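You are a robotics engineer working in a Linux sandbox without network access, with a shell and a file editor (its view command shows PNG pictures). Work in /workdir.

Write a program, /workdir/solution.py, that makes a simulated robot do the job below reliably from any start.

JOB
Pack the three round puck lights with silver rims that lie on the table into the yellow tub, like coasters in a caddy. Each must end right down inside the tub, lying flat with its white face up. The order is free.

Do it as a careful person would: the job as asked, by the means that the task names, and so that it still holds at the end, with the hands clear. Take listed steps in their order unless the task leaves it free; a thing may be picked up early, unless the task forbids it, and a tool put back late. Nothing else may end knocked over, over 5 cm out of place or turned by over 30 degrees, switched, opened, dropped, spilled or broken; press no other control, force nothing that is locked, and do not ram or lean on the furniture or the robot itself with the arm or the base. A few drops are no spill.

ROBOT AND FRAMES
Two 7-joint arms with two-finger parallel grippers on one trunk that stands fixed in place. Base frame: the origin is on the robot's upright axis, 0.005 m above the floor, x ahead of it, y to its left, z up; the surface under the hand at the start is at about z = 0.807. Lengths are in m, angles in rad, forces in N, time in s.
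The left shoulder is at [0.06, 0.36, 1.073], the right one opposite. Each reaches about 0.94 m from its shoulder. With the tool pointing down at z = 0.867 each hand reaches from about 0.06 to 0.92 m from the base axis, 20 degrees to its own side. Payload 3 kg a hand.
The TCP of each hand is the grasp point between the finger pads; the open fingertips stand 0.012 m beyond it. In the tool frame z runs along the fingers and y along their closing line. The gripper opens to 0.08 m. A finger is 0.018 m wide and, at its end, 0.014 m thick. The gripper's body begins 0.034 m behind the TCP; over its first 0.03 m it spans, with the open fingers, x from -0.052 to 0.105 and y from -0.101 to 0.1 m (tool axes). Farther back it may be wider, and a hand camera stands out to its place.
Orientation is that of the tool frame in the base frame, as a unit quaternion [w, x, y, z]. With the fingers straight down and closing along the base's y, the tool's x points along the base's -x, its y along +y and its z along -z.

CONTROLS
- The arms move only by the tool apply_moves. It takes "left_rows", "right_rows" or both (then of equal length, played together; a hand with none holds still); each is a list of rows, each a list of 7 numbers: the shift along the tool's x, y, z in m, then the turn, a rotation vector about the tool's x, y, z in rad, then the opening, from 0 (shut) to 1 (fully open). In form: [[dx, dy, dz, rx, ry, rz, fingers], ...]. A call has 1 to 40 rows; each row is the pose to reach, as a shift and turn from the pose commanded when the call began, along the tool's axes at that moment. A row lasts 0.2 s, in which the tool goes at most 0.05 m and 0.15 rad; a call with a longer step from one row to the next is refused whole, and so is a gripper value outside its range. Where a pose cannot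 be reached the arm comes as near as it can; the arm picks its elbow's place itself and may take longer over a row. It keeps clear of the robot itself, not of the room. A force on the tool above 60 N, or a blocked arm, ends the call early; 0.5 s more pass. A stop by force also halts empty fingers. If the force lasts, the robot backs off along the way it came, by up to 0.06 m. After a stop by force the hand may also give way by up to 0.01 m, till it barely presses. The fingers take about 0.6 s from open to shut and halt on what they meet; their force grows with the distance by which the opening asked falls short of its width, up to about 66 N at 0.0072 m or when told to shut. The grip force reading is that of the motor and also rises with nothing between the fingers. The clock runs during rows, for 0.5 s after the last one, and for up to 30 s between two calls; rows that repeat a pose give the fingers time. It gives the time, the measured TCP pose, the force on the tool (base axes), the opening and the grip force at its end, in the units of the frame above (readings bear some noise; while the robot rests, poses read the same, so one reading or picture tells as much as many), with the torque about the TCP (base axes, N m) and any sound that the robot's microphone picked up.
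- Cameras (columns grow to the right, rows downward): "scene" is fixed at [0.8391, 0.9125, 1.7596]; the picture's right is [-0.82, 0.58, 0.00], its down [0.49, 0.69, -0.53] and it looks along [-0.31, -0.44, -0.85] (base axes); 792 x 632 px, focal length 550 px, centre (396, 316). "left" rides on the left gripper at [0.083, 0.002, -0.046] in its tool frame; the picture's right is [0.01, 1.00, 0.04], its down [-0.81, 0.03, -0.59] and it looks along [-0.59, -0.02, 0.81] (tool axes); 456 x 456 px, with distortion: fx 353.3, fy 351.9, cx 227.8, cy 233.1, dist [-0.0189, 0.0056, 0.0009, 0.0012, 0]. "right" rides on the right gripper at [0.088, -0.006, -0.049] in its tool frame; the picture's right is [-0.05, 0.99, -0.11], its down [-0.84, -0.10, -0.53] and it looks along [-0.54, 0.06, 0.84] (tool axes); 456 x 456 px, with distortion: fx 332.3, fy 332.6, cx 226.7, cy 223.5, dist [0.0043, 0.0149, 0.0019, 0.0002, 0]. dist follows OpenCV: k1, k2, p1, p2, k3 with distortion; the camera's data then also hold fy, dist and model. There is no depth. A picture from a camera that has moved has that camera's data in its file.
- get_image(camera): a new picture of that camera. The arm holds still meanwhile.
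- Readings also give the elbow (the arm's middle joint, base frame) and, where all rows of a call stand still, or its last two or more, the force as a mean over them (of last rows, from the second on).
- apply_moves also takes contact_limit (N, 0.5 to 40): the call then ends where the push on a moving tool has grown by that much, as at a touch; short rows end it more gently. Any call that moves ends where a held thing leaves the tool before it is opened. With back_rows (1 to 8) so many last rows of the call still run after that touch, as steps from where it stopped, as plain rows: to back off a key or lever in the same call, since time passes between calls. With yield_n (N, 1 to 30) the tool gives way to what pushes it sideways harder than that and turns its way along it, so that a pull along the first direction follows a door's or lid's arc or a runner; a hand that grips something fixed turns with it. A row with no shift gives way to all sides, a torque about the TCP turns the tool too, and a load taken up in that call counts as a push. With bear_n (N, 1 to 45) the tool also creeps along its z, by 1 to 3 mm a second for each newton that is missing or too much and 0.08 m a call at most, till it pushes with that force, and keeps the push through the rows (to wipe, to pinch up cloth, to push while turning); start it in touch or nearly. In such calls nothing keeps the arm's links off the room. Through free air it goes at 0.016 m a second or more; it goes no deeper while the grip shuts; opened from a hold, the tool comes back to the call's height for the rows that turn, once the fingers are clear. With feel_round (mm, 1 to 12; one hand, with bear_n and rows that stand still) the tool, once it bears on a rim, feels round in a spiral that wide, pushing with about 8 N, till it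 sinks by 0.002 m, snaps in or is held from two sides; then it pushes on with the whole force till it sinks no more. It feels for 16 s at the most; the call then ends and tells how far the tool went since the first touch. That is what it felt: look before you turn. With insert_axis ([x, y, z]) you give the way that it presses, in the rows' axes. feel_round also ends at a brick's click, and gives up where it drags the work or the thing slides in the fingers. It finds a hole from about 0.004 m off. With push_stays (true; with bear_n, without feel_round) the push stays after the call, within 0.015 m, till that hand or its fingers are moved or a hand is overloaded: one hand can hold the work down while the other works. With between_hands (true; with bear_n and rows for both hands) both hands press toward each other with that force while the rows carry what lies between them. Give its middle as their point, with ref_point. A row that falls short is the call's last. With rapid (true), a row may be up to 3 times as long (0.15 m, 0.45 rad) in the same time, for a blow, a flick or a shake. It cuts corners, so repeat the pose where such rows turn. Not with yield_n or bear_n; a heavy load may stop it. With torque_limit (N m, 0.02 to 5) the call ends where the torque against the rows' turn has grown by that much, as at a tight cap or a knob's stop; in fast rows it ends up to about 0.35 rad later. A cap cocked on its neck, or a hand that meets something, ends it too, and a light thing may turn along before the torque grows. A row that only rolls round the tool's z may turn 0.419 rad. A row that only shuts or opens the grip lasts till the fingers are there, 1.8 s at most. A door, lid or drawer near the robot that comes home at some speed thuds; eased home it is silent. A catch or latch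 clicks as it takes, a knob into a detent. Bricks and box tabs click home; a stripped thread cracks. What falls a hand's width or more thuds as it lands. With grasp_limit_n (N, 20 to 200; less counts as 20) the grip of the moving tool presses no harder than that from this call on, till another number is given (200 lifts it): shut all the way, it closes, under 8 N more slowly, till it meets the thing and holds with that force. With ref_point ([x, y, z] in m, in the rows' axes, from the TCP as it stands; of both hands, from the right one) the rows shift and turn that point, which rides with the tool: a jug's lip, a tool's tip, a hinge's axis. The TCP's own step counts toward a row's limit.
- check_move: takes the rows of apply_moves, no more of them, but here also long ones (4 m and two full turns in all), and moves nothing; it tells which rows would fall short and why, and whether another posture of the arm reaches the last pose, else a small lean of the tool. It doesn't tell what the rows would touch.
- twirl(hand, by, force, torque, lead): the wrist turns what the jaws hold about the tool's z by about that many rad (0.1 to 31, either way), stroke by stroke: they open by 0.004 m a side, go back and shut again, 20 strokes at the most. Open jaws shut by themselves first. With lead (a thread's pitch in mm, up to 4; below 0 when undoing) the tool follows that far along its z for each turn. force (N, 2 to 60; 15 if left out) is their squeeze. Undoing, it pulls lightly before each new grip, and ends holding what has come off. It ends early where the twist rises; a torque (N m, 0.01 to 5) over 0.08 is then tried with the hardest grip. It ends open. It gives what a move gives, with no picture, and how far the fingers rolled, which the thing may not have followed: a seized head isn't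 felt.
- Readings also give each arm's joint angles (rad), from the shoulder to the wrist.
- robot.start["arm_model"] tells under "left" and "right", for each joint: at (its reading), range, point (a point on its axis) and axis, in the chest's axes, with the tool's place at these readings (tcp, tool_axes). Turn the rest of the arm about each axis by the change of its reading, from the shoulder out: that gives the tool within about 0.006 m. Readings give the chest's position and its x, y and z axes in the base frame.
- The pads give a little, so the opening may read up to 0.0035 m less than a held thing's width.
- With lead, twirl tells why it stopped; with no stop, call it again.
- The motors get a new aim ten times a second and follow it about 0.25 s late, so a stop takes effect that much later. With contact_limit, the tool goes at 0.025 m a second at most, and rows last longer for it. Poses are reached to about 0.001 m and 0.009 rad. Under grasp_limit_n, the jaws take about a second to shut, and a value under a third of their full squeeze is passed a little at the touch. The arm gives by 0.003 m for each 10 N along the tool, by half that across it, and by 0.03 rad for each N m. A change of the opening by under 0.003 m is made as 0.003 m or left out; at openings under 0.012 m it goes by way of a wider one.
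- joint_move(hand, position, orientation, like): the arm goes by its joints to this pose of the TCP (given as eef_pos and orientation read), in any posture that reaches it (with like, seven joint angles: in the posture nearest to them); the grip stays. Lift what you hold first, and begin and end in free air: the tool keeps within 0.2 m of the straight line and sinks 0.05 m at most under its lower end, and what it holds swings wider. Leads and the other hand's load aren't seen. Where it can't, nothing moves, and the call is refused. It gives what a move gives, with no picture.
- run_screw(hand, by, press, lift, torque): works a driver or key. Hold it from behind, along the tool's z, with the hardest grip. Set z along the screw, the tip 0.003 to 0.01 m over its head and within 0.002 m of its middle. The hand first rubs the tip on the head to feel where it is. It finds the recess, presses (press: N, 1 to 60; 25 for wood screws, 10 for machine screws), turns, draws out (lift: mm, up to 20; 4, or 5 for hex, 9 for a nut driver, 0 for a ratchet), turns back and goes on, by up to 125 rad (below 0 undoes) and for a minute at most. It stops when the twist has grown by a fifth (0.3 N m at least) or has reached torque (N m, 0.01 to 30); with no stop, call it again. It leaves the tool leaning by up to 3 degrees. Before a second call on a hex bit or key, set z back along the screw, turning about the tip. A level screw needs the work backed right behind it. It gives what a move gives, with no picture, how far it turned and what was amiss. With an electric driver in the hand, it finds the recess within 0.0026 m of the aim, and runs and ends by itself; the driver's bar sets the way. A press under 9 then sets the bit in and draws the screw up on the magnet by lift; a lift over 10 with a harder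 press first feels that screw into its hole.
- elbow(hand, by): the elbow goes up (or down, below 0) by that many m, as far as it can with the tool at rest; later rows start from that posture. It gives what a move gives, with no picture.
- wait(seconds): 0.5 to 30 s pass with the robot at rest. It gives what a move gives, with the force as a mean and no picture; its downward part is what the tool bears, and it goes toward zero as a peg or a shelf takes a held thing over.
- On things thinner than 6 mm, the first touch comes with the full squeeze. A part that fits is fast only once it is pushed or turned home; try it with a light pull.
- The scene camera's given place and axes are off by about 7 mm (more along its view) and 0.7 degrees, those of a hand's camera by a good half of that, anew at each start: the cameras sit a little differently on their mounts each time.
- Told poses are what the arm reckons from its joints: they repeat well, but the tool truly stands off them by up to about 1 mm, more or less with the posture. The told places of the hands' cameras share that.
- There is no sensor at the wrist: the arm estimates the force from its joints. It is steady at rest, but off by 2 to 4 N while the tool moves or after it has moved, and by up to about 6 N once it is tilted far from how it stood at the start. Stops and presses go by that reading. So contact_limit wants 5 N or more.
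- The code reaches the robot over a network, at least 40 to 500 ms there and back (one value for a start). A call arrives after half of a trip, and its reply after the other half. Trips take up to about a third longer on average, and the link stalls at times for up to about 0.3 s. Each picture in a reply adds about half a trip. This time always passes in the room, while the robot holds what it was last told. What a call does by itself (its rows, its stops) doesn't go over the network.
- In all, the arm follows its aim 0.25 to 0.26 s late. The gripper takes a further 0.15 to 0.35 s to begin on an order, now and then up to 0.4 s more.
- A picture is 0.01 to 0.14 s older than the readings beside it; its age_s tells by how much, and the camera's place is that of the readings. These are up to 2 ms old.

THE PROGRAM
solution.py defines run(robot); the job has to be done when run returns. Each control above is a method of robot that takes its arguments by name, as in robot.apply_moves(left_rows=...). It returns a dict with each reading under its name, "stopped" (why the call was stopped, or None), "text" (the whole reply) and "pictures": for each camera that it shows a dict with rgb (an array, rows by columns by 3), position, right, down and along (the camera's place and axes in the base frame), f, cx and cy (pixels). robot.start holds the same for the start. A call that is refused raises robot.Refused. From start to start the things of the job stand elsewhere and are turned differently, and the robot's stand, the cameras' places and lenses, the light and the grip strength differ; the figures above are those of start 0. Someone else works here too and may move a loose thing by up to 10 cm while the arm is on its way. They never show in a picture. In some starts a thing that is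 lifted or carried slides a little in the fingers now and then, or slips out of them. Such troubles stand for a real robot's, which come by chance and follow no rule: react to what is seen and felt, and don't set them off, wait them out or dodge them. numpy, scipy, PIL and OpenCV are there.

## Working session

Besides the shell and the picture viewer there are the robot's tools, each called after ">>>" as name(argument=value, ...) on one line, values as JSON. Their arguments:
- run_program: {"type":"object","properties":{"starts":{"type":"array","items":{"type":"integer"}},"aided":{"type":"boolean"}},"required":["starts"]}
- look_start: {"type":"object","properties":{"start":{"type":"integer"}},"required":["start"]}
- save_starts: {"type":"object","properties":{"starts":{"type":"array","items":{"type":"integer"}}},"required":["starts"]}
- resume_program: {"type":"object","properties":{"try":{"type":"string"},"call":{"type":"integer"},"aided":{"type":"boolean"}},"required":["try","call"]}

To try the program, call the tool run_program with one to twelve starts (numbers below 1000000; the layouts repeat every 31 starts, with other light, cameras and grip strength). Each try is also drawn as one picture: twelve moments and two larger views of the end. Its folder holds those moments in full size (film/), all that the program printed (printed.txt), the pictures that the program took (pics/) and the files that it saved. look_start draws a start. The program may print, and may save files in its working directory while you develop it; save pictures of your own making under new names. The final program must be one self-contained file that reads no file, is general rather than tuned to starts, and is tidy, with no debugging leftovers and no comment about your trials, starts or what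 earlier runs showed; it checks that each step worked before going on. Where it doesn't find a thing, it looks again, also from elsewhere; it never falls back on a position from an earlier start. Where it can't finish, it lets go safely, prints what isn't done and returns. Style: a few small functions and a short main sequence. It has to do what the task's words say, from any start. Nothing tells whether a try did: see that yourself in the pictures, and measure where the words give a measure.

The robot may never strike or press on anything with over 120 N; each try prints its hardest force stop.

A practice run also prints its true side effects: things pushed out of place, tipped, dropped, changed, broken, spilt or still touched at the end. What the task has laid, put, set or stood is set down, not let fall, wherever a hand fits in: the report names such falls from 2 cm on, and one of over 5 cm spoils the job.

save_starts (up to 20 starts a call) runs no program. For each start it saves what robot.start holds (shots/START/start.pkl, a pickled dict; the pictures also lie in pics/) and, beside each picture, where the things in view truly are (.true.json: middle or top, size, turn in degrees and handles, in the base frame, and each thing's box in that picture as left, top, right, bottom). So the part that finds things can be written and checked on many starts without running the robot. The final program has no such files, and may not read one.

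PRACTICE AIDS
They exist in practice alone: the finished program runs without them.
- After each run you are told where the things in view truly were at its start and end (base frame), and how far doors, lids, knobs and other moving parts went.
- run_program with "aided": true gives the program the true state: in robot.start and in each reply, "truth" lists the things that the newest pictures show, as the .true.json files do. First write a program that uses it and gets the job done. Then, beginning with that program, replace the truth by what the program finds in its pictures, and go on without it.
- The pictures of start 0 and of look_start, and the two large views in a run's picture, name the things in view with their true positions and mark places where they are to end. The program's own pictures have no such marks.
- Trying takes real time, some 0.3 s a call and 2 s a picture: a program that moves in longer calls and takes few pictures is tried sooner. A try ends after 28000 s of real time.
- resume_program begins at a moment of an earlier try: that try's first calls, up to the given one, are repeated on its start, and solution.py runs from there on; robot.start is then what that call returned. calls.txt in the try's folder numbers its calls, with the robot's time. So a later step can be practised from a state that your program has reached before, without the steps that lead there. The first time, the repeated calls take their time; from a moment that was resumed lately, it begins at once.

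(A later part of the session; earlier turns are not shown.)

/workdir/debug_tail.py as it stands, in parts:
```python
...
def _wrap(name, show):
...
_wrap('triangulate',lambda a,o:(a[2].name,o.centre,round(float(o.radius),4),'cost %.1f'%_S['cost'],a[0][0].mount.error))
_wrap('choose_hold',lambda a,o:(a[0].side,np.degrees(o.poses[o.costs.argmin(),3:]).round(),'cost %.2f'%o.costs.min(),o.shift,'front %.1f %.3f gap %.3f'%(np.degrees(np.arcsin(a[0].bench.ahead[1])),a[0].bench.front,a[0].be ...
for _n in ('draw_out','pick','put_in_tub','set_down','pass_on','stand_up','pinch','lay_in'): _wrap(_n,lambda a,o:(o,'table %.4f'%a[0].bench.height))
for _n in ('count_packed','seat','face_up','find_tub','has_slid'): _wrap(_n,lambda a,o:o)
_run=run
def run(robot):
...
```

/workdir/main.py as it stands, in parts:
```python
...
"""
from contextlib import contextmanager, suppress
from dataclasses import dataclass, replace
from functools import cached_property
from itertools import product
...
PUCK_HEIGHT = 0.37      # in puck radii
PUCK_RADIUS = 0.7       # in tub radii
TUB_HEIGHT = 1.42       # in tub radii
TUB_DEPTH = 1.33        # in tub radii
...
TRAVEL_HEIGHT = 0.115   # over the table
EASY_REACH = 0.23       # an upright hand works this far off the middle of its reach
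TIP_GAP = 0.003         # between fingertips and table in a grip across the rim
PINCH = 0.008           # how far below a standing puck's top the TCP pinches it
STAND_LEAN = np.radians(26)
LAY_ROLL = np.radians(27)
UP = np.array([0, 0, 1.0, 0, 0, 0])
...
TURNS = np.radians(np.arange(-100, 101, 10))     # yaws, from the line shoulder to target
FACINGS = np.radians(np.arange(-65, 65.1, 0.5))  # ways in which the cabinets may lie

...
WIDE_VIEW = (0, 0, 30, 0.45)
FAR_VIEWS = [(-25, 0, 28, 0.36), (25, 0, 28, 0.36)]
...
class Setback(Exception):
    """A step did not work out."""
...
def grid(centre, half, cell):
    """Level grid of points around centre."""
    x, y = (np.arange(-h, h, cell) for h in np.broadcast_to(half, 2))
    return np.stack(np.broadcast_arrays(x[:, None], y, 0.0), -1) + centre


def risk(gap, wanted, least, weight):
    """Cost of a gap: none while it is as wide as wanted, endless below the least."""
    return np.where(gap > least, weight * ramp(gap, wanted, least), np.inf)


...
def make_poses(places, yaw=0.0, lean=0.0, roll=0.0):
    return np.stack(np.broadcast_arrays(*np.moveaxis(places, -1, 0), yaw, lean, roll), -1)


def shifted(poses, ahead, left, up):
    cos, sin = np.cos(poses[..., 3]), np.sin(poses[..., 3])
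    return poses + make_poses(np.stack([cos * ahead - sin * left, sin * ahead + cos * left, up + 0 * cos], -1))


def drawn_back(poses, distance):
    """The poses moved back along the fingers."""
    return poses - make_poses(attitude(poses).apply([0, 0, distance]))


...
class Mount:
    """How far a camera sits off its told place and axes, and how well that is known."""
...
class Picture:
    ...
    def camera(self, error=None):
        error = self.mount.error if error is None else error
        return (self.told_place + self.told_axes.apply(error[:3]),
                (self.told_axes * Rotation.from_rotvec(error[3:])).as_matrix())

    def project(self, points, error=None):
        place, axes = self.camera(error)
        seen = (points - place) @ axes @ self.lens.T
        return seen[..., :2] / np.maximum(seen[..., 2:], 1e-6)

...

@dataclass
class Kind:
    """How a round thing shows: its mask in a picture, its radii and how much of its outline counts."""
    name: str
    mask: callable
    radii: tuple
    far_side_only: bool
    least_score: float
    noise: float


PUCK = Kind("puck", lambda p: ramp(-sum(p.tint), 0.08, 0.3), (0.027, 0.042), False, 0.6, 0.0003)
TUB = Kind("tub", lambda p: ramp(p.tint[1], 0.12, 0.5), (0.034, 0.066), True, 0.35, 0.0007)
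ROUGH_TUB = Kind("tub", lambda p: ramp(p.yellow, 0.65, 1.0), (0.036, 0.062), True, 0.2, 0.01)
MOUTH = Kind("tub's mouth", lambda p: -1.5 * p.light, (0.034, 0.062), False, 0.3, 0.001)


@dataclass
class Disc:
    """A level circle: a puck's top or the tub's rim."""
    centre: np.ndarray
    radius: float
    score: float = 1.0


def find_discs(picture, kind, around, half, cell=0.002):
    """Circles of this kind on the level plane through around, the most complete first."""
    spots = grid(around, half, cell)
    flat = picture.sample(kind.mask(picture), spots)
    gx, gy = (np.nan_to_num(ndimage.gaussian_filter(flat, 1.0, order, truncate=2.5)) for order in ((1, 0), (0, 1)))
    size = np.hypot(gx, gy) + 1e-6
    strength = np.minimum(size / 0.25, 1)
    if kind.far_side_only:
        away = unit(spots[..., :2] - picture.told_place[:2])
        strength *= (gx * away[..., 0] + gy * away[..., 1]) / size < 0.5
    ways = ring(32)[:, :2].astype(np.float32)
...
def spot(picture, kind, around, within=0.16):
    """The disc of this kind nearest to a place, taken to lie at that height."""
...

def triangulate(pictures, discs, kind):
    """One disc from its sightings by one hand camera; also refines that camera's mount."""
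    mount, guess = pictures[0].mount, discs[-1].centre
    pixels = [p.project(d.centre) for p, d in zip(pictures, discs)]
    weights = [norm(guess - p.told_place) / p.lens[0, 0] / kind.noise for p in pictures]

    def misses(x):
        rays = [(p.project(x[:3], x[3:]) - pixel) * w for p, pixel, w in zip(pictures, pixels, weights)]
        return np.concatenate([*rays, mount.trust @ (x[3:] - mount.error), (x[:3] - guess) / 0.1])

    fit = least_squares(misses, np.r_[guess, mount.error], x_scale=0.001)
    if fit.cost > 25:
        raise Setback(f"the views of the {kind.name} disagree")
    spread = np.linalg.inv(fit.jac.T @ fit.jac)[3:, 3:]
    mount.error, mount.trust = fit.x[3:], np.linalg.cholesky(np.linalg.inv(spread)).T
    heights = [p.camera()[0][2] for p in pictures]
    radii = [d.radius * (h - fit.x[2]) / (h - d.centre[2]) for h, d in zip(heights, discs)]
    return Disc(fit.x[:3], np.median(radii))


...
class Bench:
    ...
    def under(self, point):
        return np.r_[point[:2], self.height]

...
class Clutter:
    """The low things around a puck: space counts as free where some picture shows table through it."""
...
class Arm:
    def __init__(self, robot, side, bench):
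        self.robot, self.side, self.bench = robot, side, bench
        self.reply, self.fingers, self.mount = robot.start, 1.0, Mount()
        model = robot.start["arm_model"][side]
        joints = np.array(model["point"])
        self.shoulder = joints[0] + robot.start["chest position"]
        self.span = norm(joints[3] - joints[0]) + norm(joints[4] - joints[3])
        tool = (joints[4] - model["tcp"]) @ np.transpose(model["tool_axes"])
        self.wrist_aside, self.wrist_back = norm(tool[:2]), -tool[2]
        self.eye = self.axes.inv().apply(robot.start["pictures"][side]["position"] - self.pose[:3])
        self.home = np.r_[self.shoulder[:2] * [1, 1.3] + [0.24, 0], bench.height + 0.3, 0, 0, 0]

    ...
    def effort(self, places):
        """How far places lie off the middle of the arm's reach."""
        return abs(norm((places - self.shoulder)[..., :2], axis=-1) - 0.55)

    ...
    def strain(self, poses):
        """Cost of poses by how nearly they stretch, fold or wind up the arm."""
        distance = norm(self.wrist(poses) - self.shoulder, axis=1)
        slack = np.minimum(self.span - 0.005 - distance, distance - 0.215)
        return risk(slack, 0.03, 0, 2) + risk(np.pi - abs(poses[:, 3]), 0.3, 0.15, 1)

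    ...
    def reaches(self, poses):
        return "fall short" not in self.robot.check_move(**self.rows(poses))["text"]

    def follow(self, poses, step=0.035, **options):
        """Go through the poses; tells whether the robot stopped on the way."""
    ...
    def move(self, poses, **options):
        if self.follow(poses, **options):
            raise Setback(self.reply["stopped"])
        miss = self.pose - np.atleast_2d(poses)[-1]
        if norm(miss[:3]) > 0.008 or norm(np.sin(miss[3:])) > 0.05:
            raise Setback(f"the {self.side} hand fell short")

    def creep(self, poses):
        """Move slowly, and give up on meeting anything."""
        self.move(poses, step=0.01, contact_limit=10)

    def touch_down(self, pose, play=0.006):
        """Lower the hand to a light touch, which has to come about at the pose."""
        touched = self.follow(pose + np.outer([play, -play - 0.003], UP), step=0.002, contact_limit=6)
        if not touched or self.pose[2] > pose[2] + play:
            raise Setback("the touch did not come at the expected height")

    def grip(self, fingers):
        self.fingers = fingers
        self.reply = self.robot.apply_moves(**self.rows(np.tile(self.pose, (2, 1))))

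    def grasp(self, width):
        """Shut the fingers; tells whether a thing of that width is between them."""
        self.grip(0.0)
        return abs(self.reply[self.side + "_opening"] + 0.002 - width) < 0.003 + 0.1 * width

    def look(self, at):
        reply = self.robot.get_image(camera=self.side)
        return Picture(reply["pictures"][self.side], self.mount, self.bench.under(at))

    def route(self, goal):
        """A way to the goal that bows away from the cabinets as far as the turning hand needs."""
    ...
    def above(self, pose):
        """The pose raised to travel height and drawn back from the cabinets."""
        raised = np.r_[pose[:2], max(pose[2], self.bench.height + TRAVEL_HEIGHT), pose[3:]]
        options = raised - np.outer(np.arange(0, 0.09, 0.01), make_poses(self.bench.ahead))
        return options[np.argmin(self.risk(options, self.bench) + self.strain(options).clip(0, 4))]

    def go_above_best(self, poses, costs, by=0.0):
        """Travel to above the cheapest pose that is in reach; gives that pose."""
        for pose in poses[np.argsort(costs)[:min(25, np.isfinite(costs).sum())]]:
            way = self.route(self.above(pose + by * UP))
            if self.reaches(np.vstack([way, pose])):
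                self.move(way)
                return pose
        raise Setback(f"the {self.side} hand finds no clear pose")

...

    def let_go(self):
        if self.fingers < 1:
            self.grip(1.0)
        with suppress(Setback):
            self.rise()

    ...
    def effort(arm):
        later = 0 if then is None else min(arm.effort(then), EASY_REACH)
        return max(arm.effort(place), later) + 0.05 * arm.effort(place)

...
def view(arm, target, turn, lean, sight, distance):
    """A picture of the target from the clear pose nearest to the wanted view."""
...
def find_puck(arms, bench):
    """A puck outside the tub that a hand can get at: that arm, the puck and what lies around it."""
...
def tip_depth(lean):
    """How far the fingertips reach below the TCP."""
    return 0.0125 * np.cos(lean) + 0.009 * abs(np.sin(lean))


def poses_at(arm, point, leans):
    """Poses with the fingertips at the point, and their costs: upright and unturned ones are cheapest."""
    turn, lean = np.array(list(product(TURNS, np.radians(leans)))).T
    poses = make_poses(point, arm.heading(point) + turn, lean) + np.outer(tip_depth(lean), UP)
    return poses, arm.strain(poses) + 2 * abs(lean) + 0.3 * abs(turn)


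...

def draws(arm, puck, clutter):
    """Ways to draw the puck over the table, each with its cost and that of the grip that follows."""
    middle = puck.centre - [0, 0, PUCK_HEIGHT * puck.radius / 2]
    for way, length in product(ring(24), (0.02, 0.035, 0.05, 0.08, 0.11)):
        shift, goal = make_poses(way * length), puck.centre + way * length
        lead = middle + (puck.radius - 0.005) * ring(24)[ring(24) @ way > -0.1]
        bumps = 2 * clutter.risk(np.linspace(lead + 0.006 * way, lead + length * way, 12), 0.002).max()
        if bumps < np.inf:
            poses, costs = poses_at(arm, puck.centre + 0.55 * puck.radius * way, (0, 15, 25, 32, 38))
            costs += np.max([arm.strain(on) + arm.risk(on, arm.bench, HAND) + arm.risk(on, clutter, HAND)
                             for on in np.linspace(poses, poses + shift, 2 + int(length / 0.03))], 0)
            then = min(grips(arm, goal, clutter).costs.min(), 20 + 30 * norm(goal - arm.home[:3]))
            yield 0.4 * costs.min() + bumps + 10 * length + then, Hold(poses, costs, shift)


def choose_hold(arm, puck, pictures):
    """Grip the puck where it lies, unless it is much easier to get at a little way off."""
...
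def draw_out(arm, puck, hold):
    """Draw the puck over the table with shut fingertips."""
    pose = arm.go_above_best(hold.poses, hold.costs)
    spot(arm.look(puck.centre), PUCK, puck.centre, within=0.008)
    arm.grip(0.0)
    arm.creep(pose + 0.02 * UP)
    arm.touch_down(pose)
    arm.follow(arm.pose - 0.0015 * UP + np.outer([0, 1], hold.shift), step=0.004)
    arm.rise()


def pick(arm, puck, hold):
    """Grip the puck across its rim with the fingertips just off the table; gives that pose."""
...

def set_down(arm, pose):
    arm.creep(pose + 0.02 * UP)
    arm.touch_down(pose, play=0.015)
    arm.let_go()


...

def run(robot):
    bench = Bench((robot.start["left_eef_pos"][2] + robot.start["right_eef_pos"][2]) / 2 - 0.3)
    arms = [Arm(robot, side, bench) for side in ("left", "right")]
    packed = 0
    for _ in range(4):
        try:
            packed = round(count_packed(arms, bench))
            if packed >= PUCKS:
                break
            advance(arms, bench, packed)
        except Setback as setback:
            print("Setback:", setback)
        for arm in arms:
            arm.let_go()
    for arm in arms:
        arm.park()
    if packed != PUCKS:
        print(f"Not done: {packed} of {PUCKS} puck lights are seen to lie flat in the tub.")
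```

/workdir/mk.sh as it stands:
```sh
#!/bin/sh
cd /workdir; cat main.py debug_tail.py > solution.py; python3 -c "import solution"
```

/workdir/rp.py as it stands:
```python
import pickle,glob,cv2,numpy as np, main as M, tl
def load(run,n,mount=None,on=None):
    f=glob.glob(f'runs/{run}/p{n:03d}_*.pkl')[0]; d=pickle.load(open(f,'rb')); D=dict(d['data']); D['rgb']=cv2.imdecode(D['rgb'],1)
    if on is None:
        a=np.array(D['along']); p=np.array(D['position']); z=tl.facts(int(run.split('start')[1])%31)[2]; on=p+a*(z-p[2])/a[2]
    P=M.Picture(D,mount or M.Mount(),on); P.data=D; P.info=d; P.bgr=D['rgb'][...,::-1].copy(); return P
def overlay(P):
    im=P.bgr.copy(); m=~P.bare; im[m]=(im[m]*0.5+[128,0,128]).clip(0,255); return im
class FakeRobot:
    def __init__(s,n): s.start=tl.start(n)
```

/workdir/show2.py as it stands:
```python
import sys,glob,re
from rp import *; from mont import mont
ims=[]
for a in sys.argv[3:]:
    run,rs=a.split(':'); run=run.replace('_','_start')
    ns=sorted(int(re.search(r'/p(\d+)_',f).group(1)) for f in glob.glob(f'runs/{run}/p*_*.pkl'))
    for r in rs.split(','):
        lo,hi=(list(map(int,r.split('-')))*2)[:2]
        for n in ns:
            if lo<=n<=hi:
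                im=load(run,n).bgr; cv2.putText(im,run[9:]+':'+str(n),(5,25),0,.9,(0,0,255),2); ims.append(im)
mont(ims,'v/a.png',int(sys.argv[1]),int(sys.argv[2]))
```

```bash
cd /workdir && head -32 runs/023_start16/printed.txt | cut -c1-200; python3 show2.py 4 400 023_16:9-45
```

```text
{'name': 'yellow tub', 'centre': [0.444, 0.331, 0.966], 'size': [0.105, 0.102, 0.074], 'yaw': -127.0, 'tilt': 0, 'foot_top_z': [0.929, 1.002]}
{'name': 'puck light', 'centre': [0.595, 0.614, 0.935], 'size': [0.073, 0.073, 0.014], 'yaw': -1.0, 'tilt': 0, 'foot_top_z': [0.929, 0.942]}
      #5 t=113.8 l [0.5882, 0.6268, 0.9774] F [-4.3, 2.5, -6.2] op 0.0721 q [-0.368, 0.513, -0.459, 1.819, 1.183, 1.634, 0.723] 
      #6 t=116.3 l [0.5893, 0.6254, 0.9636] F [-4.0, 3.3, -5.3] op 0.0721 q [-0.375, 0.539, -0.45, 1.813, 1.19, 1.632, 0.717] stopped in row 10 (left hand): the force on the tool changed by as much as
      #7 t=117.8 l [0.5893, 0.6254, 0.9636] F [-4.2, 3.3, -5.5] op 0.0799 q [-0.375, 0.539, -0.45, 1.813, 1.19, 1.632, 0.717] 
      #8 t=120.5 l [0.5895, 0.6255, 1.0532] F [-3.7, 2.5, -5.3] op 0.0799 q [-0.368, 0.4, -0.466, 1.791, 1.141, 1.686, 0.857] 
  > stand_up #4-8 (np.float64(2.01420212235082), 'table 0.9287') | P[0.476,-0.024,0.935] P[0.664,0.45,0.935] P[0.604,0.619,0.965]/90 T[0.444,0.331,0.966]
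[{'name': 'puck light', 'centre': [0.476, -0.024, 0.935], 'size': [0.073, 0.073, 0.014], 'yaw': 55.0, 'tilt': 0, 'foot_top_z': [0.929, 0.942]}, {'name': 'puck light', 'centre': [0.664, 0.45, 0.935], '
      #10 t=124.8 l [0.5607, 0.6856, 1.0577] F [-1.6, 1.8, -3.5] op 0.0799 q [-0.405, 0.314, -0.419, 1.758, 0.771, 1.463, -0.62] 
      #12 t=126.7 l [0.5165, 0.7777, 1.1794] F [-3.4, 2.8, -2.4] op 0.0799 q [-0.6, 0.421, -0.466, 1.307, 0.764, 1.852, -0.559] 
      #14 t=130.2 l [0.6279, 0.5477, 1.0576] F [-1.2, 0.2, 4.2] op 0.0799 q [0.192, 0.304, -0.354, 1.778, -0.581, 1.346, 0.504] 
      #16 t=132.2 l [0.6707, 0.4536, 1.1798] F [-1.0, -0.3, 2.2] op 0.0799 q [0.279, 0.387, -0.295, 1.34, -0.515, 1.73, 0.426] 
      #18 t=135.5 l [0.5941, 0.6165, 1.055] F [-0.4, 0.2, -1.0] op 0.0799 q [-0.075, 0.155, -0.389, 1.929, 0.063, 1.066, -0.049] 
      #20 t=139.1 l [0.5934, 0.6149, 0.9935] F [-1.4, 0.4, 0.1] op 0.0799 q [-0.086, 0.227, -0.377, 2.002, 0.101, 0.935, -0.073] 
      #21 t=141.7 l [0.5942, 0.6155, 0.9936] F [-1.5, 0.0, 0.6] op 0.0135 q [-0.086, 0.229, -0.379, 1.997, 0.103, 0.937, -0.068] 
  > pinch #17-21 (np.float64(1.0), 'table 0.9287') | P[0.476,-0.024,0.935] P[0.664,0.45,0.935] P[0.605,0.62,0.965]/90 T[0.444,0.331,0.966]
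      #22 t=143.2 l [0.5931, 0.6167, 1.0927] F [-2.6, 1.3, -1.1] op 0.0135 q [-0.08, 0.127, -0.386, 1.862, 0.051, 1.166, -0.035] 
      #24 t=146.0 l [0.4427, 0.3182, 1.0894] F [-0.6, 0.0, 1.7] op 0.0135 q [0.204, -0.461, 0.098, 2.506, -0.438, 1.232, 0.389] 
      #26 t=149.7 l [0.444, 0.3179, 1.0201] F [-0.8, -1.3, 2.6] op 0.0135 q [0.182, -0.37, 0.108, 2.611, -0.492, 1.054, 0.487] 
      #27 t=152.8 l [0.4427, 0.3174, 0.9979] F [-1.3, -2.1, 4.1] op 0.0135 q [0.175, -0.33, 0.11, 2.634, -0.508, 1.002, 0.517] 
      #28 t=153.9 l [0.443, 0.3174, 0.9967] F [-2.7, -1.4, 3.2] op 0.0135 q [0.175, -0.328, 0.11, 2.635, -0.51, 0.997, 0.517] stopped in row 2 (left hand): the force on the tool changed by as much as 
      #29 t=155.4 l [0.4442, 0.3292, 0.9975] F [-1.9, -2.6, 2.8] op 0.0135 q [0.159, -0.337, 0.094, 2.644, -0.524, 0.986, 0.499] 
      #31 t=157.1 l [0.4443, 0.3291, 0.9974] F [-1.8, -2.6, 3.0] op 0.0197 q [0.159, -0.337, 0.094, 2.644, -0.524, 0.986, 0.499] 
      #32 t=159.4 l [0.4421, 0.3116, 1.0332] F [-0.3, 0.3, 1.8] op 0.0197 q [0.19, -0.389, 0.119, 2.59, -0.468, 1.094, 0.473] 
      #34 t=161.0 l [0.3929, 0.3112, 1.0434] F [0.0, -1.4, 3.1] op 0.0197 q [0.229, -0.567, 0.133, 2.705, -0.417, 1.161, 0.459] 
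  > lay_in #21-34 (None, 'table 0.9287') | P[0.476,-0.024,0.935] P[0.664,0.45,0.935] P[0.453,0.322,0.94] T[0.452,0.328,0.966]
      #36 t=164.1 l [0.4507, 0.2945, 1.0783] F [-2.7, -0.3, 1.1] op 0.0197 q [0.51, -0.431, -0.253, 2.464, -0.278, 1.206, -0.901] 
  > spot #37-37 ('tub', array([0.4498, 0.3322, 1.002 ]), 0.0501, 0.98) | P[0.476,-0.024,0.935] P[0.664,0.45,0.935] P[0.453,0.322,0.94] T[0.452,0.328,0.966]
      #39 t=167.3 l [0.502, 0.3254, 1.0815] F [-1.2, -1.9, 1.4] op 0.0197 q [0.325, -0.223, -0.236, 2.253, -0.044, 1.281, 0.049] 
  > spot #40-40 ('tub', array([0.4491, 0.3276, 1.002 ]), 0.0497, 0.93) | P[0.476,-0.024,0.935] P[0.664,0.45,0.935] P[0.453,0.322,0.94] T[0.452,0.328,0.966]
      #42 t=170.6 l [0.4676, 0.3605, 1.0783] F [-2.1, -0.7, -0.9] op 0.0197 q [0.168, -0.394, -0.213, 2.443, 0.077, 1.161, 1.079] 
  > spot #43-43 ('tub', array([0.4508, 0.3235, 1.002 ]), 0.0497, 1.0) | P[0.476,-0.024,0.935] P[0.664,0.45,0.935] P[0.453,0.322,0.94] T[0.452,0.328,0.966]
```

View /workdir/v/a.png

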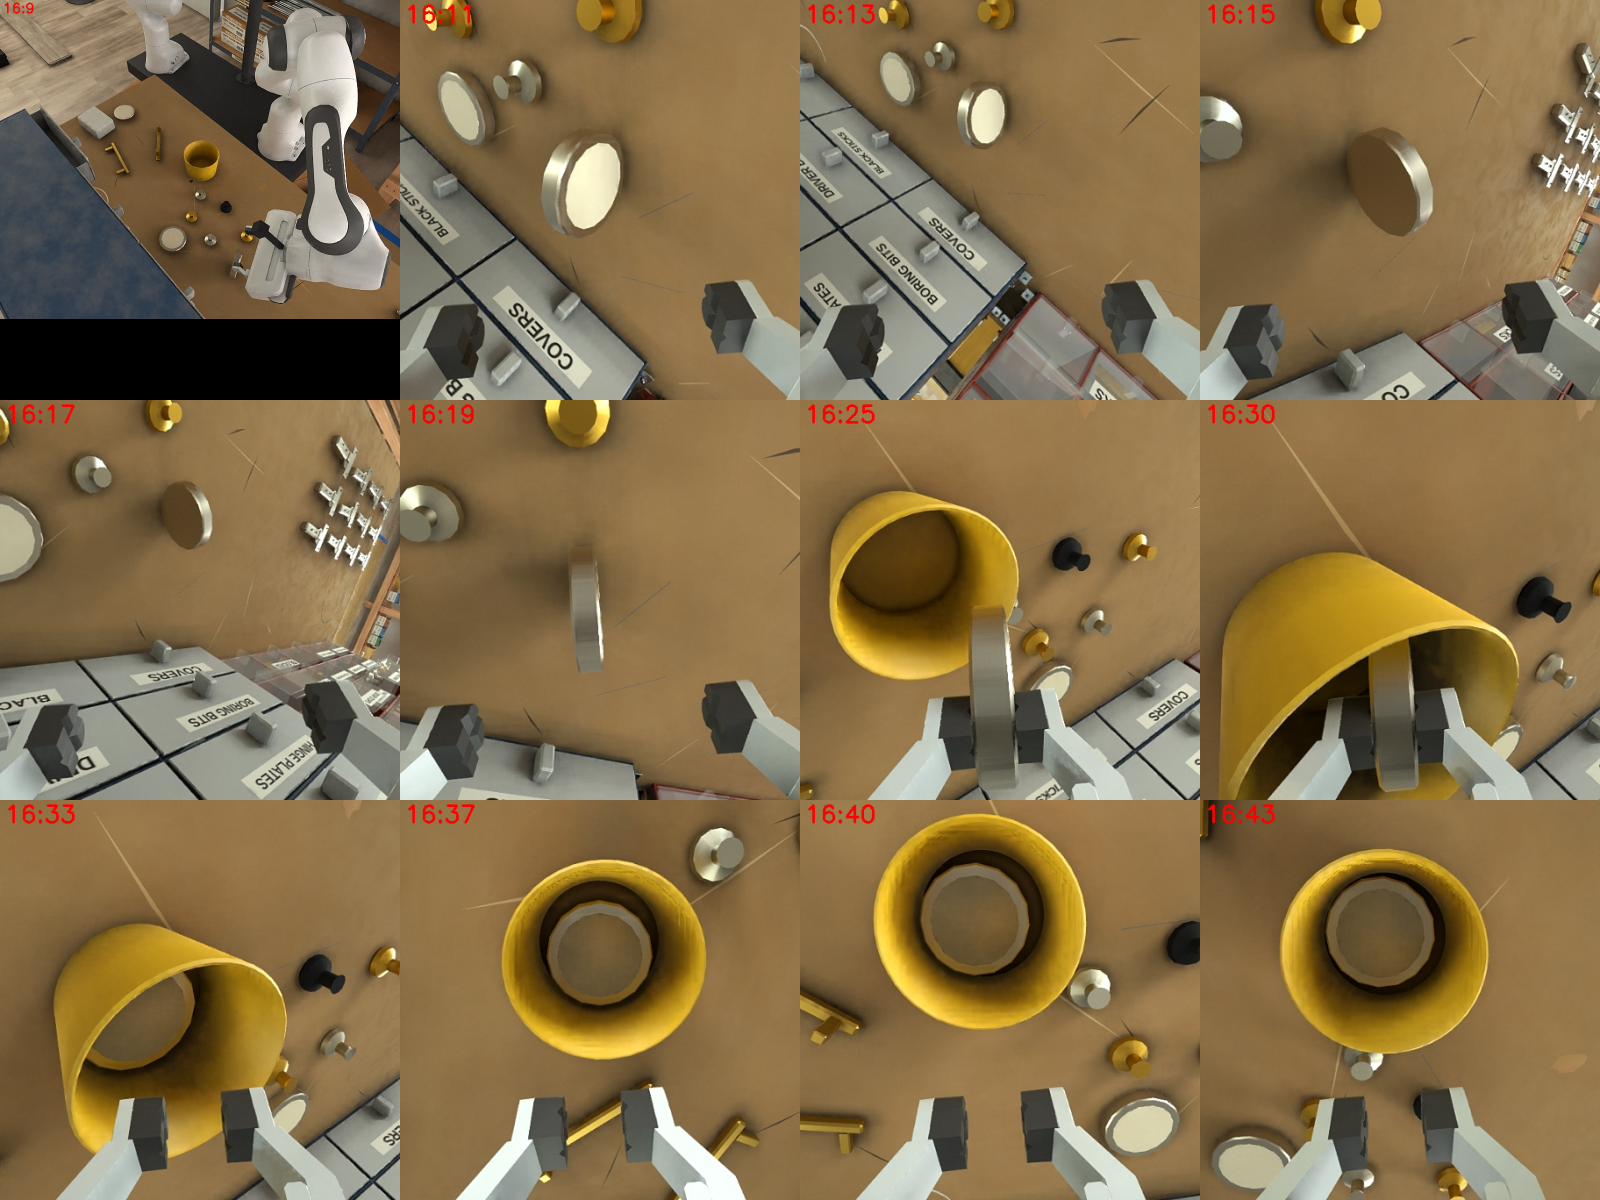

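```bash
cd /workdir && cp main.py main_v4a.py && python3 - <<'E'
s=open('main.py').read()
def rep(a,b,n=1):
    global s
    assert s.count(a)>=1,a
    s=s.replace(a,b)
rep("from contextlib import contextmanager, suppress\n","from contextlib import contextmanager, suppress\nfrom copy import copy\n")
rep('''PUCK_RADIUS = 0.7 ''','''FACE_RADIUS = 0.8       # in puck radii
PUCK_RADIUS = 0.7 ''')
rep('''FACINGS =''','''SWEEP = np.radians(np.arange(0, 91, 15))         # a puck's way from flat to upright
FACINGS =''')
rep('''def risk(gap,''','''def wrap(angles):
    return (angles + np.pi) % (2 * np.pi) - np.pi


def risk(gap,''')
rep('''    def project(self, points, error=None):''','''    def in_frame(self, origin, axes):
        """The same picture with its camera told in another frame."""
        other = copy(self)
        other.tint = self.tint
        other.told_place, other.told_axes = axes.inv().apply(self.told_place - origin), axes.inv() * self.told_axes
        return other

    def project(self, points, error=None):''')
rep('''MOUTH = Kind("tub's mouth", lambda p: -1.5 * p.light, (0.034, 0.062), False, 0.3, 0.001)\n''','')
rep('''def triangulate(''','''def spot_face(picture, puck, facing):
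    """The middle of a puck that stands on edge near its place with its white face in that yaw."""
    axes = Rotation.from_euler("ZY", [facing, np.pi / 2])
    kind = replace(PUCK, name="white face", radii=FACE_RADIUS * puck.radius + np.array([-0.003, 0.003]), least_score=0.4)
    plane = puck.centre + axes.apply([0, 0, PUCK_HEIGHT * puck.radius / 2])
    face = spot(picture.in_frame(plane, axes), kind, np.zeros(3), within=0.06)
    eye = picture.camera()[0]
    ray = plane + axes.apply(face.centre) - eye
    return Disc(eye + ray * (plane[2] - eye[2]) / ray[2] + puck.centre - plane, puck.radius, face.score)


def triangulate(''')
# travel height with load
rep('''self.reply, self.fingers, self.mount = robot.start, 1.0, Mount()''','''self.reply, self.fingers, self.mount = robot.start, 1.0, Mount()
        self.hanging = 0.0''')
rep('''max(pose[2], self.bench.height + TRAVEL_HEIGHT), pose[3:]]''','''max(pose[2], self.bench.height + TRAVEL_HEIGHT + self.hanging), pose[3:]]''')
a=s.index("    def go_above_best("); b=s.index("    def let_go(")
s=s[:a]+'''    def go_above_best(self, poses, costs, sequel=lambda pose: pose):
        """Travel to above the cheapest pose that is in reach along with its sequel; gives that pose."""
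        for pose in poses[np.argsort(costs)[:min(25, np.isfinite(costs).sum())]]:
            way = self.route(self.above(pose))
            if self.reaches(np.vstack([way, pose, sequel(pose)])):
                self.move(way)
                return pose
        raise Setback(f"the {self.side} hand finds no clear pose")

    def rise(self):
        goal = self.above(self.pose)
        if goal[2] > self.pose[2] + 0.005:
            self.move([self.pose + 0.35 * (goal - self.pose) * UP, goal], step=0.025)

'''+s[b:]
a=s.index("@dataclass\nclass Hold"); b=s.index("def draws(")
s=s[:a]+'''@dataclass
class Hold:
    """Poses in which to take hold of a puck, their costs, and where the hand is to go from each."""
    poses: np.ndarray
    costs: np.ndarray
    sequel: callable = lambda pose: pose
    grips: bool = True


def grips(arm, centre, clutter):
    poses, costs = poses_at(arm, arm.bench.under(centre), (0, 10, 18, 24, 30))
    costs += arm.risk(poses, arm.bench) + np.maximum(arm.risk(poses, clutter), arm.risk(poses + 0.012 * UP, clutter))
    return Hold(poses, costs)


def upended(poses, radius, angles=SWEEP):
    """Where gripping poses go as a puck turns up by the angles with its low edge at the table."""
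    height = tip_depth(STAND_LEAN) + TIP_GAP
    aheads = (height - PUCK_HEIGHT * radius / 2) * np.sin(angles)
    ups = height * (np.cos(angles) - 1) + radius * np.sin(angles)
    return np.array([shifted(poses, ahead, 0, up) - [0, 0, 0, 0, angle, 0]
                     for ahead, up, angle in zip(aheads, ups, angles)])


def stands(arm, places, radius, clutter):
    """Grips from which a puck is turned up on its edge, place by place."""
    turns = np.radians(np.r_[-140:-59:10, 60:141:10])
    places = np.reshape(places, (-1, 1, 3))
    poses = make_poses(places, arm.heading(places) + turns, STAND_LEAN).reshape(-1, 6) + tip_depth(STAND_LEAN) * UP
    costs = np.max([arm.strain(on) + arm.risk(on, arm.bench) + arm.risk(on, clutter)
                    for on in upended(poses, radius, SWEEP[::2])], 0)
    return Hold(poses, costs + np.tile(abs(abs(turns) - 1.8), len(places)), lambda pose: upended(pose, radius))


'''+s[b:]
rep("Hold(poses, costs, shift)","Hold(poses, costs, partial(np.add, shift), grips=False)")
rep("import cached_property","import cached_property, partial")
rep("arm.go_above_best(hold.poses, hold.costs)","arm.go_above_best(hold.poses, hold.costs, hold.sequel)")
rep("arm.follow(arm.pose - 0.0015 * UP + np.outer([0, 1], hold.shift), step=0.004)","arm.follow([arm.pose, hold.sequel(arm.pose)] - 0.0015 * UP, step=0.004)")
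a=s.index("def set_down(")
s=s[:a]+'''def lower(arm, pose, play):
    """Bring the held puck straight down onto what is to bear it."""
    arm.creep([np.r_[pose[:2], arm.pose[2], pose[3:]], pose + (play + 0.005) * UP])
    arm.touch_down(pose, play)


@contextmanager
def carrying(arm, width):
    """Lift the held puck, and put it back if what follows goes wrong."""
    pose = arm.pose
    arm.hanging = max(pose[2] - arm.bench.height - 0.016, 0)
    try:
        arm.rise()
        yield
    except Setback:
        with suppress(Setback):
            if arm.grasp(width):
                arm.rise()
                arm.move(arm.route(arm.above(pose)))
        if arm.grasp(width):
            arm.creep(pose + 0.02 * UP)
            arm.touch_down(pose, play=0.015)
        raise
    finally:
        arm.hanging = 0.0


def free_places(arm, packer, puck, pictures):
    """Places to set the puck down, priced by how well the packing arm can stand it up there."""
    bench = arm.bench
    along = 0.3 * np.cross(UP[:3], bench.ahead)
    for target in [(puck.centre + bench.tub.centre) / 2, *bench.tub.centre + np.outer([0, 1, -1], along)]:
        with suppress(Setback):
            pictures.append(view(arm, bench.under(target), *WIDE_VIEW))
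        clutter = Clutter(bench, pictures, puck)
        places = grid(bench.under(packer.shoulder), 0.8, 0.02).reshape(-1, 3)
        costs = 2 * clutter.risk(places, puck.radius + 0.01) + bench.risk(places, 0.06)
        costs += sum(risk(EASY_REACH - hand.effort(places), 0.06, 0.015, 1.5) for hand in (arm, packer))
        places, costs = places[costs < np.inf], costs[costs < np.inf]
        standing = stands(packer, places, puck.radius, clutter).costs.reshape(len(places), -1).min(1)
        if arm is not packer or (costs + standing < 2).any():
            break
    standing = standing if arm is packer else np.minimum(standing, 6)
    return places, costs + 2 * standing + norm(places - bench.tub.centre, axis=1), clutter


def pass_on(arm, puck, hold, packer, pictures):
    """Move the puck to a free place within the packing arm's reach."""
    places, costs, clutter = free_places(arm, packer, puck, pictures)
    if not np.isfinite(costs).any():
        raise Setback("there is no free place to stand a puck up")
    pose = pick(arm, puck, hold)
    with carrying(arm, 2 * puck.radius):
        poses = make_poses(places, arm.heading(places), pose[4])
        poses[:, 2] = pose[2]
        costs += arm.strain(poses) + arm.risk(poses, arm.bench) + arm.risk(poses, clutter)
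        lower(arm, arm.go_above_best(poses, costs), play=0.015)


def stand_up(arm, puck, hold):
    """Turn the puck up on its edge and let go; gives it and the yaw in which its top then looks."""
    pose = pick(arm, puck, hold)
    sweep = hold.sequel(pose)
    try:
        arm.move(sweep + 0.012 * UP, step=0.01)
        arm.touch_down(sweep[-1], play=0.01)
    except Setback:
        if arm.grasp(2 * puck.radius):
            arm.move([*sweep[sweep[:, 4] > arm.pose[4]][::-1], pose] + 0.012 * UP, step=0.01)
            arm.touch_down(pose, play=0.01)
        raise
    arm.grip(1.0)
    arm.look(puck.centre) #DBG
    arm.move([drawn_back(arm.pose, 0.03), drawn_back(arm.pose, 0.03) + 0.08 * UP], step=0.007)
    return Disc(arm.bench.under(pose) + [0, 0, puck.radius], puck.radius), pose[3]


def edgewise(arm, puck, facing, tilt, distance):
    """The two poses, with costs, that pinch a puck on edge whose face is turned up by the tilt."""
    sides, heading = np.array([-1, 1]), arm.heading(puck.centre)
    turns = wrap(facing - sides * np.pi / 2 - heading)
    poses = drawn_back(make_poses(puck.centre, heading + turns, 0, sides * tilt), distance)
    return poses, arm.strain(poses) + arm.risk(poses, arm.bench) + abs(turns)


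def find_face(arm, puck, facing):
    """Where the standing puck has come to rest, and the yaw in which its white face looks."""
    for yaw in (facing, facing + np.pi):
        with suppress(Setback):
            arm.go_above_best(*edgewise(arm, puck, yaw, -0.7, 0.13))
            return spot_face(arm.look(puck.centre), puck, yaw), yaw
    raise Setback("the puck does not stand where it was put")


def pinch(arm, puck, facing):
    """Take the standing puck by its faces and tip it back a little, white face up."""
    pose = arm.go_above_best(*edgewise(arm, puck, facing, 0, puck.radius - PINCH))
    arm.creep([pose + 0.03 * UP, pose])
    if not arm.grasp(PUCK_HEIGHT * puck.radius):
        raise Setback("the fingers missed the standing puck")
    arm.move([pose + 0.006 * UP, np.r_[pose[:5], np.sign(np.sin(facing - pose[3])) * LAY_ROLL]], step=0.003)


def lay_in(arm, puck, packed):
    """Lower the pinched puck aslant till its low edge rests in the tub, and draw the fingers away."""
    tub, thickness, side = arm.bench.tub, PUCK_HEIGHT * puck.radius, np.sign(arm.pose[5])
    floor = (TUB_HEIGHT - TUB_DEPTH) * tub.radius + packed * thickness
    height = floor + puck.radius * np.cos(LAY_ROLL) + thickness / 2 * np.sin(LAY_ROLL)
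    middles = make_poses(arm.bench.under(tub.centre), arm.heading(tub.centre) + TURNS, 0, side * LAY_ROLL)
    poses = drawn_back(middles + height * UP, puck.radius - PINCH)
    with carrying(arm, thickness):
        pose = arm.go_above_best(poses, arm.strain(poses) + arm.risk(poses + 0.08 * UP, arm.bench) + 0.3 * abs(TURNS))
        spot(arm.look(tub.centre), TUB, tub.centre, within=0.008)
        lower(arm, pose, play=0.018)
        arm.move([shifted(arm.pose, 0, side * share * puck.radius, 0.001) for share in (0, 0.35)], step=0.003)
    arm.grip((thickness + 0.006) / 0.08)
    arm.move(drawn_back(arm.pose, 0.04), step=0.005)
    arm.look(tub.centre) #DBG


def advance(arms, bench, packed):
    """Bring one puck a step on: out of a tight place, to a free place, or into the tub."""
    arm, puck, pictures = find_puck(arms, bench)
    packer = min(arms, key=lambda a: (max(a.effort(bench.tub.centre), EASY_REACH), a is not arm))
    if arm is packer:
        with suppress(Setback):
            pictures += (view(arm, bench.under(puck.centre), *wanted) for wanted in [WIDE_VIEW] + FAR_VIEWS)
    hold = stands(arm, bench.under(puck.centre), puck.radius, Clutter(bench, pictures, puck))
    print("  stands", arm.side, packer.side, hold.costs.round(1)) #DBG
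    if arm is packer and hold.costs.min() < 3.5:
        pinch(arm, *find_face(arm, *stand_up(arm, puck, hold)))
        lay_in(arm, puck, packed)
    elif (hold := choose_hold(arm, puck, pictures)).grips:
        pass_on(arm, puck, hold, packer, pictures)
    else:
        draw_out(arm, puck, hold)


'''+s[s.index("def run(robot)"):]
rep("for _ in range(4):","for _ in range(12):")
open('main.py','w').write(s)
d=open('debug_tail.py').read()
d=d.replace("o.shift,","'grip' if o.grips else o.sequel(0)[:2],").replace("'pinch','lay_in'","'find_face','pinch','lay_in'")
d=d.replace("_run=run","_wrap('free_places',lambda a,o:(len(o[0]),int(np.isfinite(o[1]).sum()),o[0][o[1].argmin()],o[1].min()))\n_run=run")
open('debug_tail.py','w').write(d)
E
cat > t_face.py <<'E'
import sys
from rp import *
np.set_printoptions(precision=4,suppress=True,linewidth=200)
run='023_start16'
puck=M.Disc(np.array([0.5938,0.6161,0.9287+0.0365]),0.0365)
for n,f in ((11,2.0142),(13,2.0142),(15,2.0142+np.pi),(17,2.0142+np.pi)):
    try: print(n,M.spot_face(load(run,n,on=[.59,.61,.9287]),puck,f))
    except M.Setback as e: print(n,e)
for run,n,c in (('023_start16',25,[0.444,0.331,1.002]),('022_start12',17,[0.525,-0.467,0.894])):
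    print(M.spot(load(run,n,on=[c[0],c[1],c[2]-0.07]),M.TUB,np.array(c)),c)
E
python3 t_face.py; ./mk.sh
```

```text
11 Disc(centre=array([0.5995, 0.6172, 0.9652]), radius=0.0365, score=np.float32(0.7832915))
13 Disc(centre=array([0.6018, 0.6166, 0.9652]), radius=0.0365, score=np.float32(0.80125767))
15 Disc(centre=array([0.5947, 0.6293, 0.9652]), radius=0.0365, score=np.float32(0.40184394))
17 Disc(centre=array([0.5951, 0.6317, 0.9652]), radius=0.0365, score=np.float32(0.44730538))
Disc(centre=array([0.4391, 0.332 , 1.002 ]), radius=np.float64(0.04937282990491511), score=np.float32(0.6420076)) [0.444, 0.331, 1.002]
Disc(centre=array([ 0.5284, -0.4695,  0.894 ]), radius=np.float64(0.043024821906877245), score=np.float32(0.5696702)) [0.525, -0.467, 0.894]
```

```bash
cd /workdir && sed -i 's/, least_score=0.4)/, least_score=0.55)/' main.py && ./mk.sh
```

```text
(no output)
```

>>> run_program(starts=[5,16,12,20], aided=true)

```text
start 5: the program ran to its end; ended at 723 s after 579 calls; force stops 0; side effects: none; picture: runs/024_start5/film.png
truly, at the start (base frame, m): puck light middle [0.39, 0.24, 0.937], turned 37.0 degrees; spare pot top [0.571, 0.155, 0.935], turned -144.0 degrees; puck light middle [0.346, 0.713, 0.937], turned 90.0 degrees; puck light middle [0.413, 0.587, 0.937], turned -96.0 degrees; yellow tub middle [0.571, 0.155, 0.967], turned -144.0 degrees; foam packing block middle [0.595, -0.095, 0.952]; cabinet knob middle [0.649, 0.61, 0.946], turned -42.0 degrees; puck lights drawer middle [0.873, 0.18, 1.214], slid to 0.0 (shut 0.0, open 0.153); bar pull middle [0.677, 0.246, 0.936], turned -101.0 degrees; label printer power button middle [0.789, -0.103, 1.019], slid to -0.0 (shut 0.0, open 0.002); switches drawer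 middle [0.873, 0.18, 1.13], slid to 0.0 (shut 0.0, open 0.153); cabinet knob middle [0.734, 0.524, 0.946], turned -110.0 degrees; bar pull middle [0.729, 0.223, 0.95], turned -92.0 degrees; cabinet knob middle [0.737, 0.588, 0.946], turned -105.0 degrees
truly, at the end (base frame, m): puck light middle [0.429, 0.113, 0.937], turned 58.0 degrees; spare pot top [0.576, 0.172, 0.935], turned -148.0 degrees; puck light middle [0.577, 0.175, 0.941], turned 51.0 degrees; puck light middle [0.424, 0.541, 0.937], turned -140.0 degrees
truly, parts that move: puck lights drawer slides from 0 (shut) to 153 (open) mm: 0 at the start, 0 to 0 on the way, 0 at the end; label printer power button slides from 0 (shut) to 2 (open) mm: -0 at the start, -0 to -0 on the way, -0 at the end; switches drawer slides from 0 (shut) to 153 (open) mm: 0 at the start, 0 to 0 on the way, 0 at the end; long pulls drawer slides from 0 (shut) to 153 (open) mm: 0 at the start, 0 to 0 on the way, 0 at the end; blue parts cabinet ninth drawer slides from 0 (shut) to 153 (open) mm: 0 at the start, 0 to 0 on the way, 0 at the end; driver bits drawer slides from 0 (shut) to 153 (open) mm: 28.8 at the start, 28.8 to 28.8 on the way, 28.8 at the end; blue parts cabinet twelfth drawer slides from 0 (shut) to 153 (open) mm: 0 at the start, 0 to 0 on the way, 0 at the end; black sticks drawer slides from 0 (shut) to 153 (open) mm: -0 at the start, -0 to -0 on the way, -0 at the end

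start 16: the program ran to its end; ended at 450 s after 330 calls; force stops 0; side effects: none; picture: runs/024_start16/film.png
truly, at the start (base frame, m): puck light middle [0.476, -0.024, 0.935], turned 55.0 degrees; spare pot top [0.444, 0.331, 0.933], turned -127.0 degrees; puck light middle [0.664, 0.45, 0.935], turned -171.0 degrees; puck light middle [0.584, 0.701, 0.935], turned -2.0 degrees; yellow tub middle [0.444, 0.331, 0.966], turned -127.0 degrees; bar pull middle [0.479, 0.166, 0.947], turned -132.0 degrees; cabinet knob middle [0.49, 0.48, 0.943], turned -136.0 degrees; cabinet knob middle [0.515, 0.402, 0.943], turned -106.0 degrees; bar pull middle [0.616, 0.123, 0.934], turned -104.0 degrees; foam packing block middle [0.577, -0.04, 0.95]; cabinet knob middle [0.582, 0.436, 0.943], turned -89.0 degrees; cabinet knob middle [0.514, 0.581, 0.943], turned -73.0 degrees; cabinet knob middle [0.592, 0.521, 0.943], turned -102.0 degrees; label printer power button middle [0.769, -0.051, 1.016], slid to -0.0 (shut 0.0, open 0.002); puck lights drawer middle [0.828, 0.227, 1.208], slid to 0.0273 (shut 0.0, open 0.151); blue parts cabinet ninth drawer middle [0.856, 0.226, 1.042], slid to 0.0 (shut 0.0, open 0.151)
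truly, at the end (base frame, m): puck light middle [0.444, 0.354, 0.953], turned 21.0 degrees; spare pot top [0.444, 0.351, 0.933], turned -128.0 degrees; puck light middle [0.444, 0.343, 0.967], turned -163.0 degrees; yellow tub middle [0.444, 0.351, 0.965], turned -128.0 degrees; cabinet knob middle [0.49, 0.48, 0.943], turned -136.0 degrees; cabinet knob middle [0.515, 0.402, 0.943], turned -106.0 degrees; cabinet knob middle [0.514, 0.581, 0.943], turned -73.0 degrees; cabinet knob middle [0.582, 0.436, 0.943], turned -89.0 degrees; cabinet knob middle [0.592, 0.521, 0.943], turned -102.0 degrees; bar pull middle [0.479, 0.166, 0.947], turned -132.0 degrees
truly, parts that move: label printer power button slides from 0 (shut) to 2 (open) mm: -0 at the start, -0 to -0 on the way, -0 at the end; puck lights drawer slides from 0 (shut) to 151 (open) mm: 27.3 at the start, 27.3 to 27.3 on the way, 27.3 at the end; blue parts cabinet ninth drawer slides from 0 (shut) to 151 (open) mm: 0 at the start, 0 to 0 on the way, 0 at the end; corner blocks drawer slides from 0 (shut) to 151 (open) mm: -0 at the start, -0 to -0 on the way, -0 at the end; long pulls drawer slides from 0 (shut) to 151 (open) mm: 0 at the start, 0 to 0 on the way, 0 at the end; driver bits drawer slides from 0 (shut) to 151 (open) mm: 0 at the start, 0 to 0 on the way, 0 at the end; blue parts cabinet twelfth drawer slides from 0 (shut) to 151 (open) mm: 0 at the start, 0 to 0 on the way, 0 at the end; black sticks drawer slides from 0 (shut) to 151 (open) mm: -0 at the start, -0 to -0 on the way, -0 at the end

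start 12: the program ran to its end; ended at 469 s after 325 calls; force stops 0; side effects: none; picture: runs/024_start12/film.png
truly, at the start (base frame, m): puck light middle [0.519, -0.758, 0.838], turned 64.0 degrees; spare pot top [0.525, -0.467, 0.835], turned 154.0 degrees; puck light middle [0.468, -0.133, 0.838], turned -171.0 degrees; puck light middle [0.696, 0.031, 0.838], turned -9.0 degrees; sixteenth concealed hinge arm middle [0.413, 0.004, 0.841], turned to -0.0 degrees (shut 0.0, open 95.0); concealed hinge middle [0.407, 0.055, 0.839], turned -83.0 degrees; twelfth concealed hinge arm middle [0.558, -0.026, 0.841], turned to -0.0 degrees (shut 0.0, open 95.0); fifteenth concealed hinge arm middle [0.47, 0.106, 0.841], turned to -0.0 degrees (shut 0.0, open 95.0); concealed hinge middle [0.569, 0.024, 0.839], turned -102.0 degrees; cabinet knob middle [0.601, -0.087, 0.844], turned -66.0 degrees; eleventh concealed hinge arm middle [0.539, 0.114, 0.841], turned to -0.0 degrees (shut 0.0, open 95.0); concealed hinge middle [0.46, 0.157, 0.839], turned -79.0 degrees; yellow tub middle [0.525, -0.467, 0.863], turned 154.0 degrees; eighth concealed hinge arm middle [0.636, 0.017, 0.841], turned to -0.0 degrees (shut 0.0, open 95.0); concealed hinge middle [0.53, 0.164, 0.839], turned -79.0 degrees; concealed hinge middle [0.622, 0.067, 0.839], turned -74.0 degrees
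truly, at the end (base frame, m): puck light middle [0.525, -0.463, 0.853], turned 64.0 degrees; puck light middle [0.518, -0.471, 0.864], turned -178.0 degrees; puck light middle [0.524, -0.467, 0.841], turned -58.0 degrees; yellow tub middle [0.524, -0.468, 0.863], turned 154.0 degrees; concealed hinge middle [0.449, 0.264, 0.839], turned -88.0 degrees; fourteenth concealed hinge arm middle [0.451, 0.212, 0.841], turned to -0.0 degrees (shut 0.0, open 95.0); tenth concealed hinge arm middle [0.519, 0.22, 0.841], turned to -0.0 degrees (shut 0.0, open 95.0)
truly, parts that move: sixteenth concealed hinge arm turns from 0 (shut) to 95 (open) degrees: -0 at the start, -0 to -0 on the way, -0 at the end; twelfth concealed hinge arm turns from 0 (shut) to 95 (open) degrees: -0 at the start, -0 to -0 on the way, -0 at the end; fifteenth concealed hinge arm turns from 0 (shut) to 95 (open) degrees: -0 at the start, -0 to -0 on the way, -0 at the end; eleventh concealed hinge arm turns from 0 (shut) to 95 (open) degrees: -0 at the start, -0 to -0 on the way, -0 at the end; eighth concealed hinge arm turns from 0 (shut) to 95 (open) degrees: -0 at the start, -0 to -0 on the way, -0 at the end; fourteenth concealed hinge arm turns from 0 (shut) to 95 (open) degrees: -0 at the start, -0 to -0 on the way, -0 at the end; tenth concealed hinge arm turns from 0 (shut) to 95 (open) degrees: -0 at the start, -0 to -0 on the way, -0 at the end; long pulls drawer slides from 0 (shut) to 134 (open) mm: 25.3 at the start, 25.3 to 25.3 on the way, 25.3 at the end

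start 20: the program ran to its end; ended at 520 s after 399 calls; force stops 0; side effects: none; picture: runs/024_start20/film.png
truly, at the start (base frame, m): puck light middle [0.382, 0.271, 0.913], turned 150.0 degrees; spare pot top [0.408, 0.412, 0.911], turned 104.0 degrees; puck light middle [0.546, 0.741, 0.913], turned -179.0 degrees; puck light middle [0.397, 0.694, 0.913], turned -12.0 degrees; yellow tub middle [0.408, 0.412, 0.941], turned 104.0 degrees; foam packing block middle [0.578, -0.079, 0.927]; bar pull middle [0.559, 0.224, 0.912], turned -110.0 degrees; bar pull middle [0.478, 0.265, 0.912], turned -128.0 degrees; cabinet knob middle [0.492, 0.552, 0.92], turned -80.0 degrees; cabinet knob middle [0.559, 0.46, 0.92], turned -94.0 degrees; cabinet knob middle [0.554, 0.554, 0.92], turned -93.0 degrees; puck lights drawer middle [0.874, 0.158, 1.181], slid to -0.0 (shut 0.0, open 0.148); cabinet knob middle [0.515, 0.622, 0.92], turned -124.0 degrees; switches drawer middle [0.874, 0.158, 1.099], slid to 0.0 (shut 0.0, open 0.148); blue parts cabinet ninth drawer middle [0.874, 0.158, 1.018], slid to 0.0 (shut 0.0, open 0.148)
truly, at the end (base frame, m): puck light middle [0.405, 0.421, 0.943], turned -162.0 degrees; spare pot top [0.408, 0.415, 0.911], turned 105.0 degrees; puck light middle [0.408, 0.419, 0.917], turned 136.0 degrees; puck light middle [0.409, 0.422, 0.93], turned -12.0 degrees; yellow tub middle [0.408, 0.415, 0.941], turned 105.0 degrees; cabinet knob middle [0.492, 0.552, 0.92], turned -80.0 degrees; cabinet knob middle [0.559, 0.46, 0.92], turned -94.0 degrees; cabinet knob middle [0.515, 0.622, 0.92], turned -124.0 degrees; bar pull middle [0.478, 0.265, 0.912], turned -128.0 degrees; cabinet knob middle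 [0.554, 0.554, 0.92], turned -93.0 degrees
truly, parts that move: puck lights drawer slides from 0 (shut) to 148 (open) mm: -0 at the start, -0 to -0 on the way, -0 at the end; switches drawer slides from 0 (shut) to 148 (open) mm: 0 at the start, 0 to 0 on the way, 0 at the end; blue parts cabinet ninth drawer slides from 0 (shut) to 148 (open) mm: 0 at the start, 0 to 0 on the way, 0 at the end; sixteenth concealed hinge arm turns from 0 (shut) to 95 (open) degrees: -0 at the start, -0 to -0 on the way, -0 at the end; twelfth concealed hinge arm turns from 0 (shut) to 95 (open) degrees: -0 at the start, -0 to -0 on the way, -0 at the end; eighth concealed hinge arm turns from 0 (shut) to 95 (open) degrees: -0 at the start, -0 to -0 on the way, -0 at the end; fifteenth concealed hinge arm turns from 0 (shut) to 95 (open) degrees: -0 at the start, -0 to -0 on the way, -0 at the end; eleventh concealed hinge arm turns from 0 (shut) to 95 (open) degrees: -0 at the start, -0 to -0 on the way, -0 at the end
```

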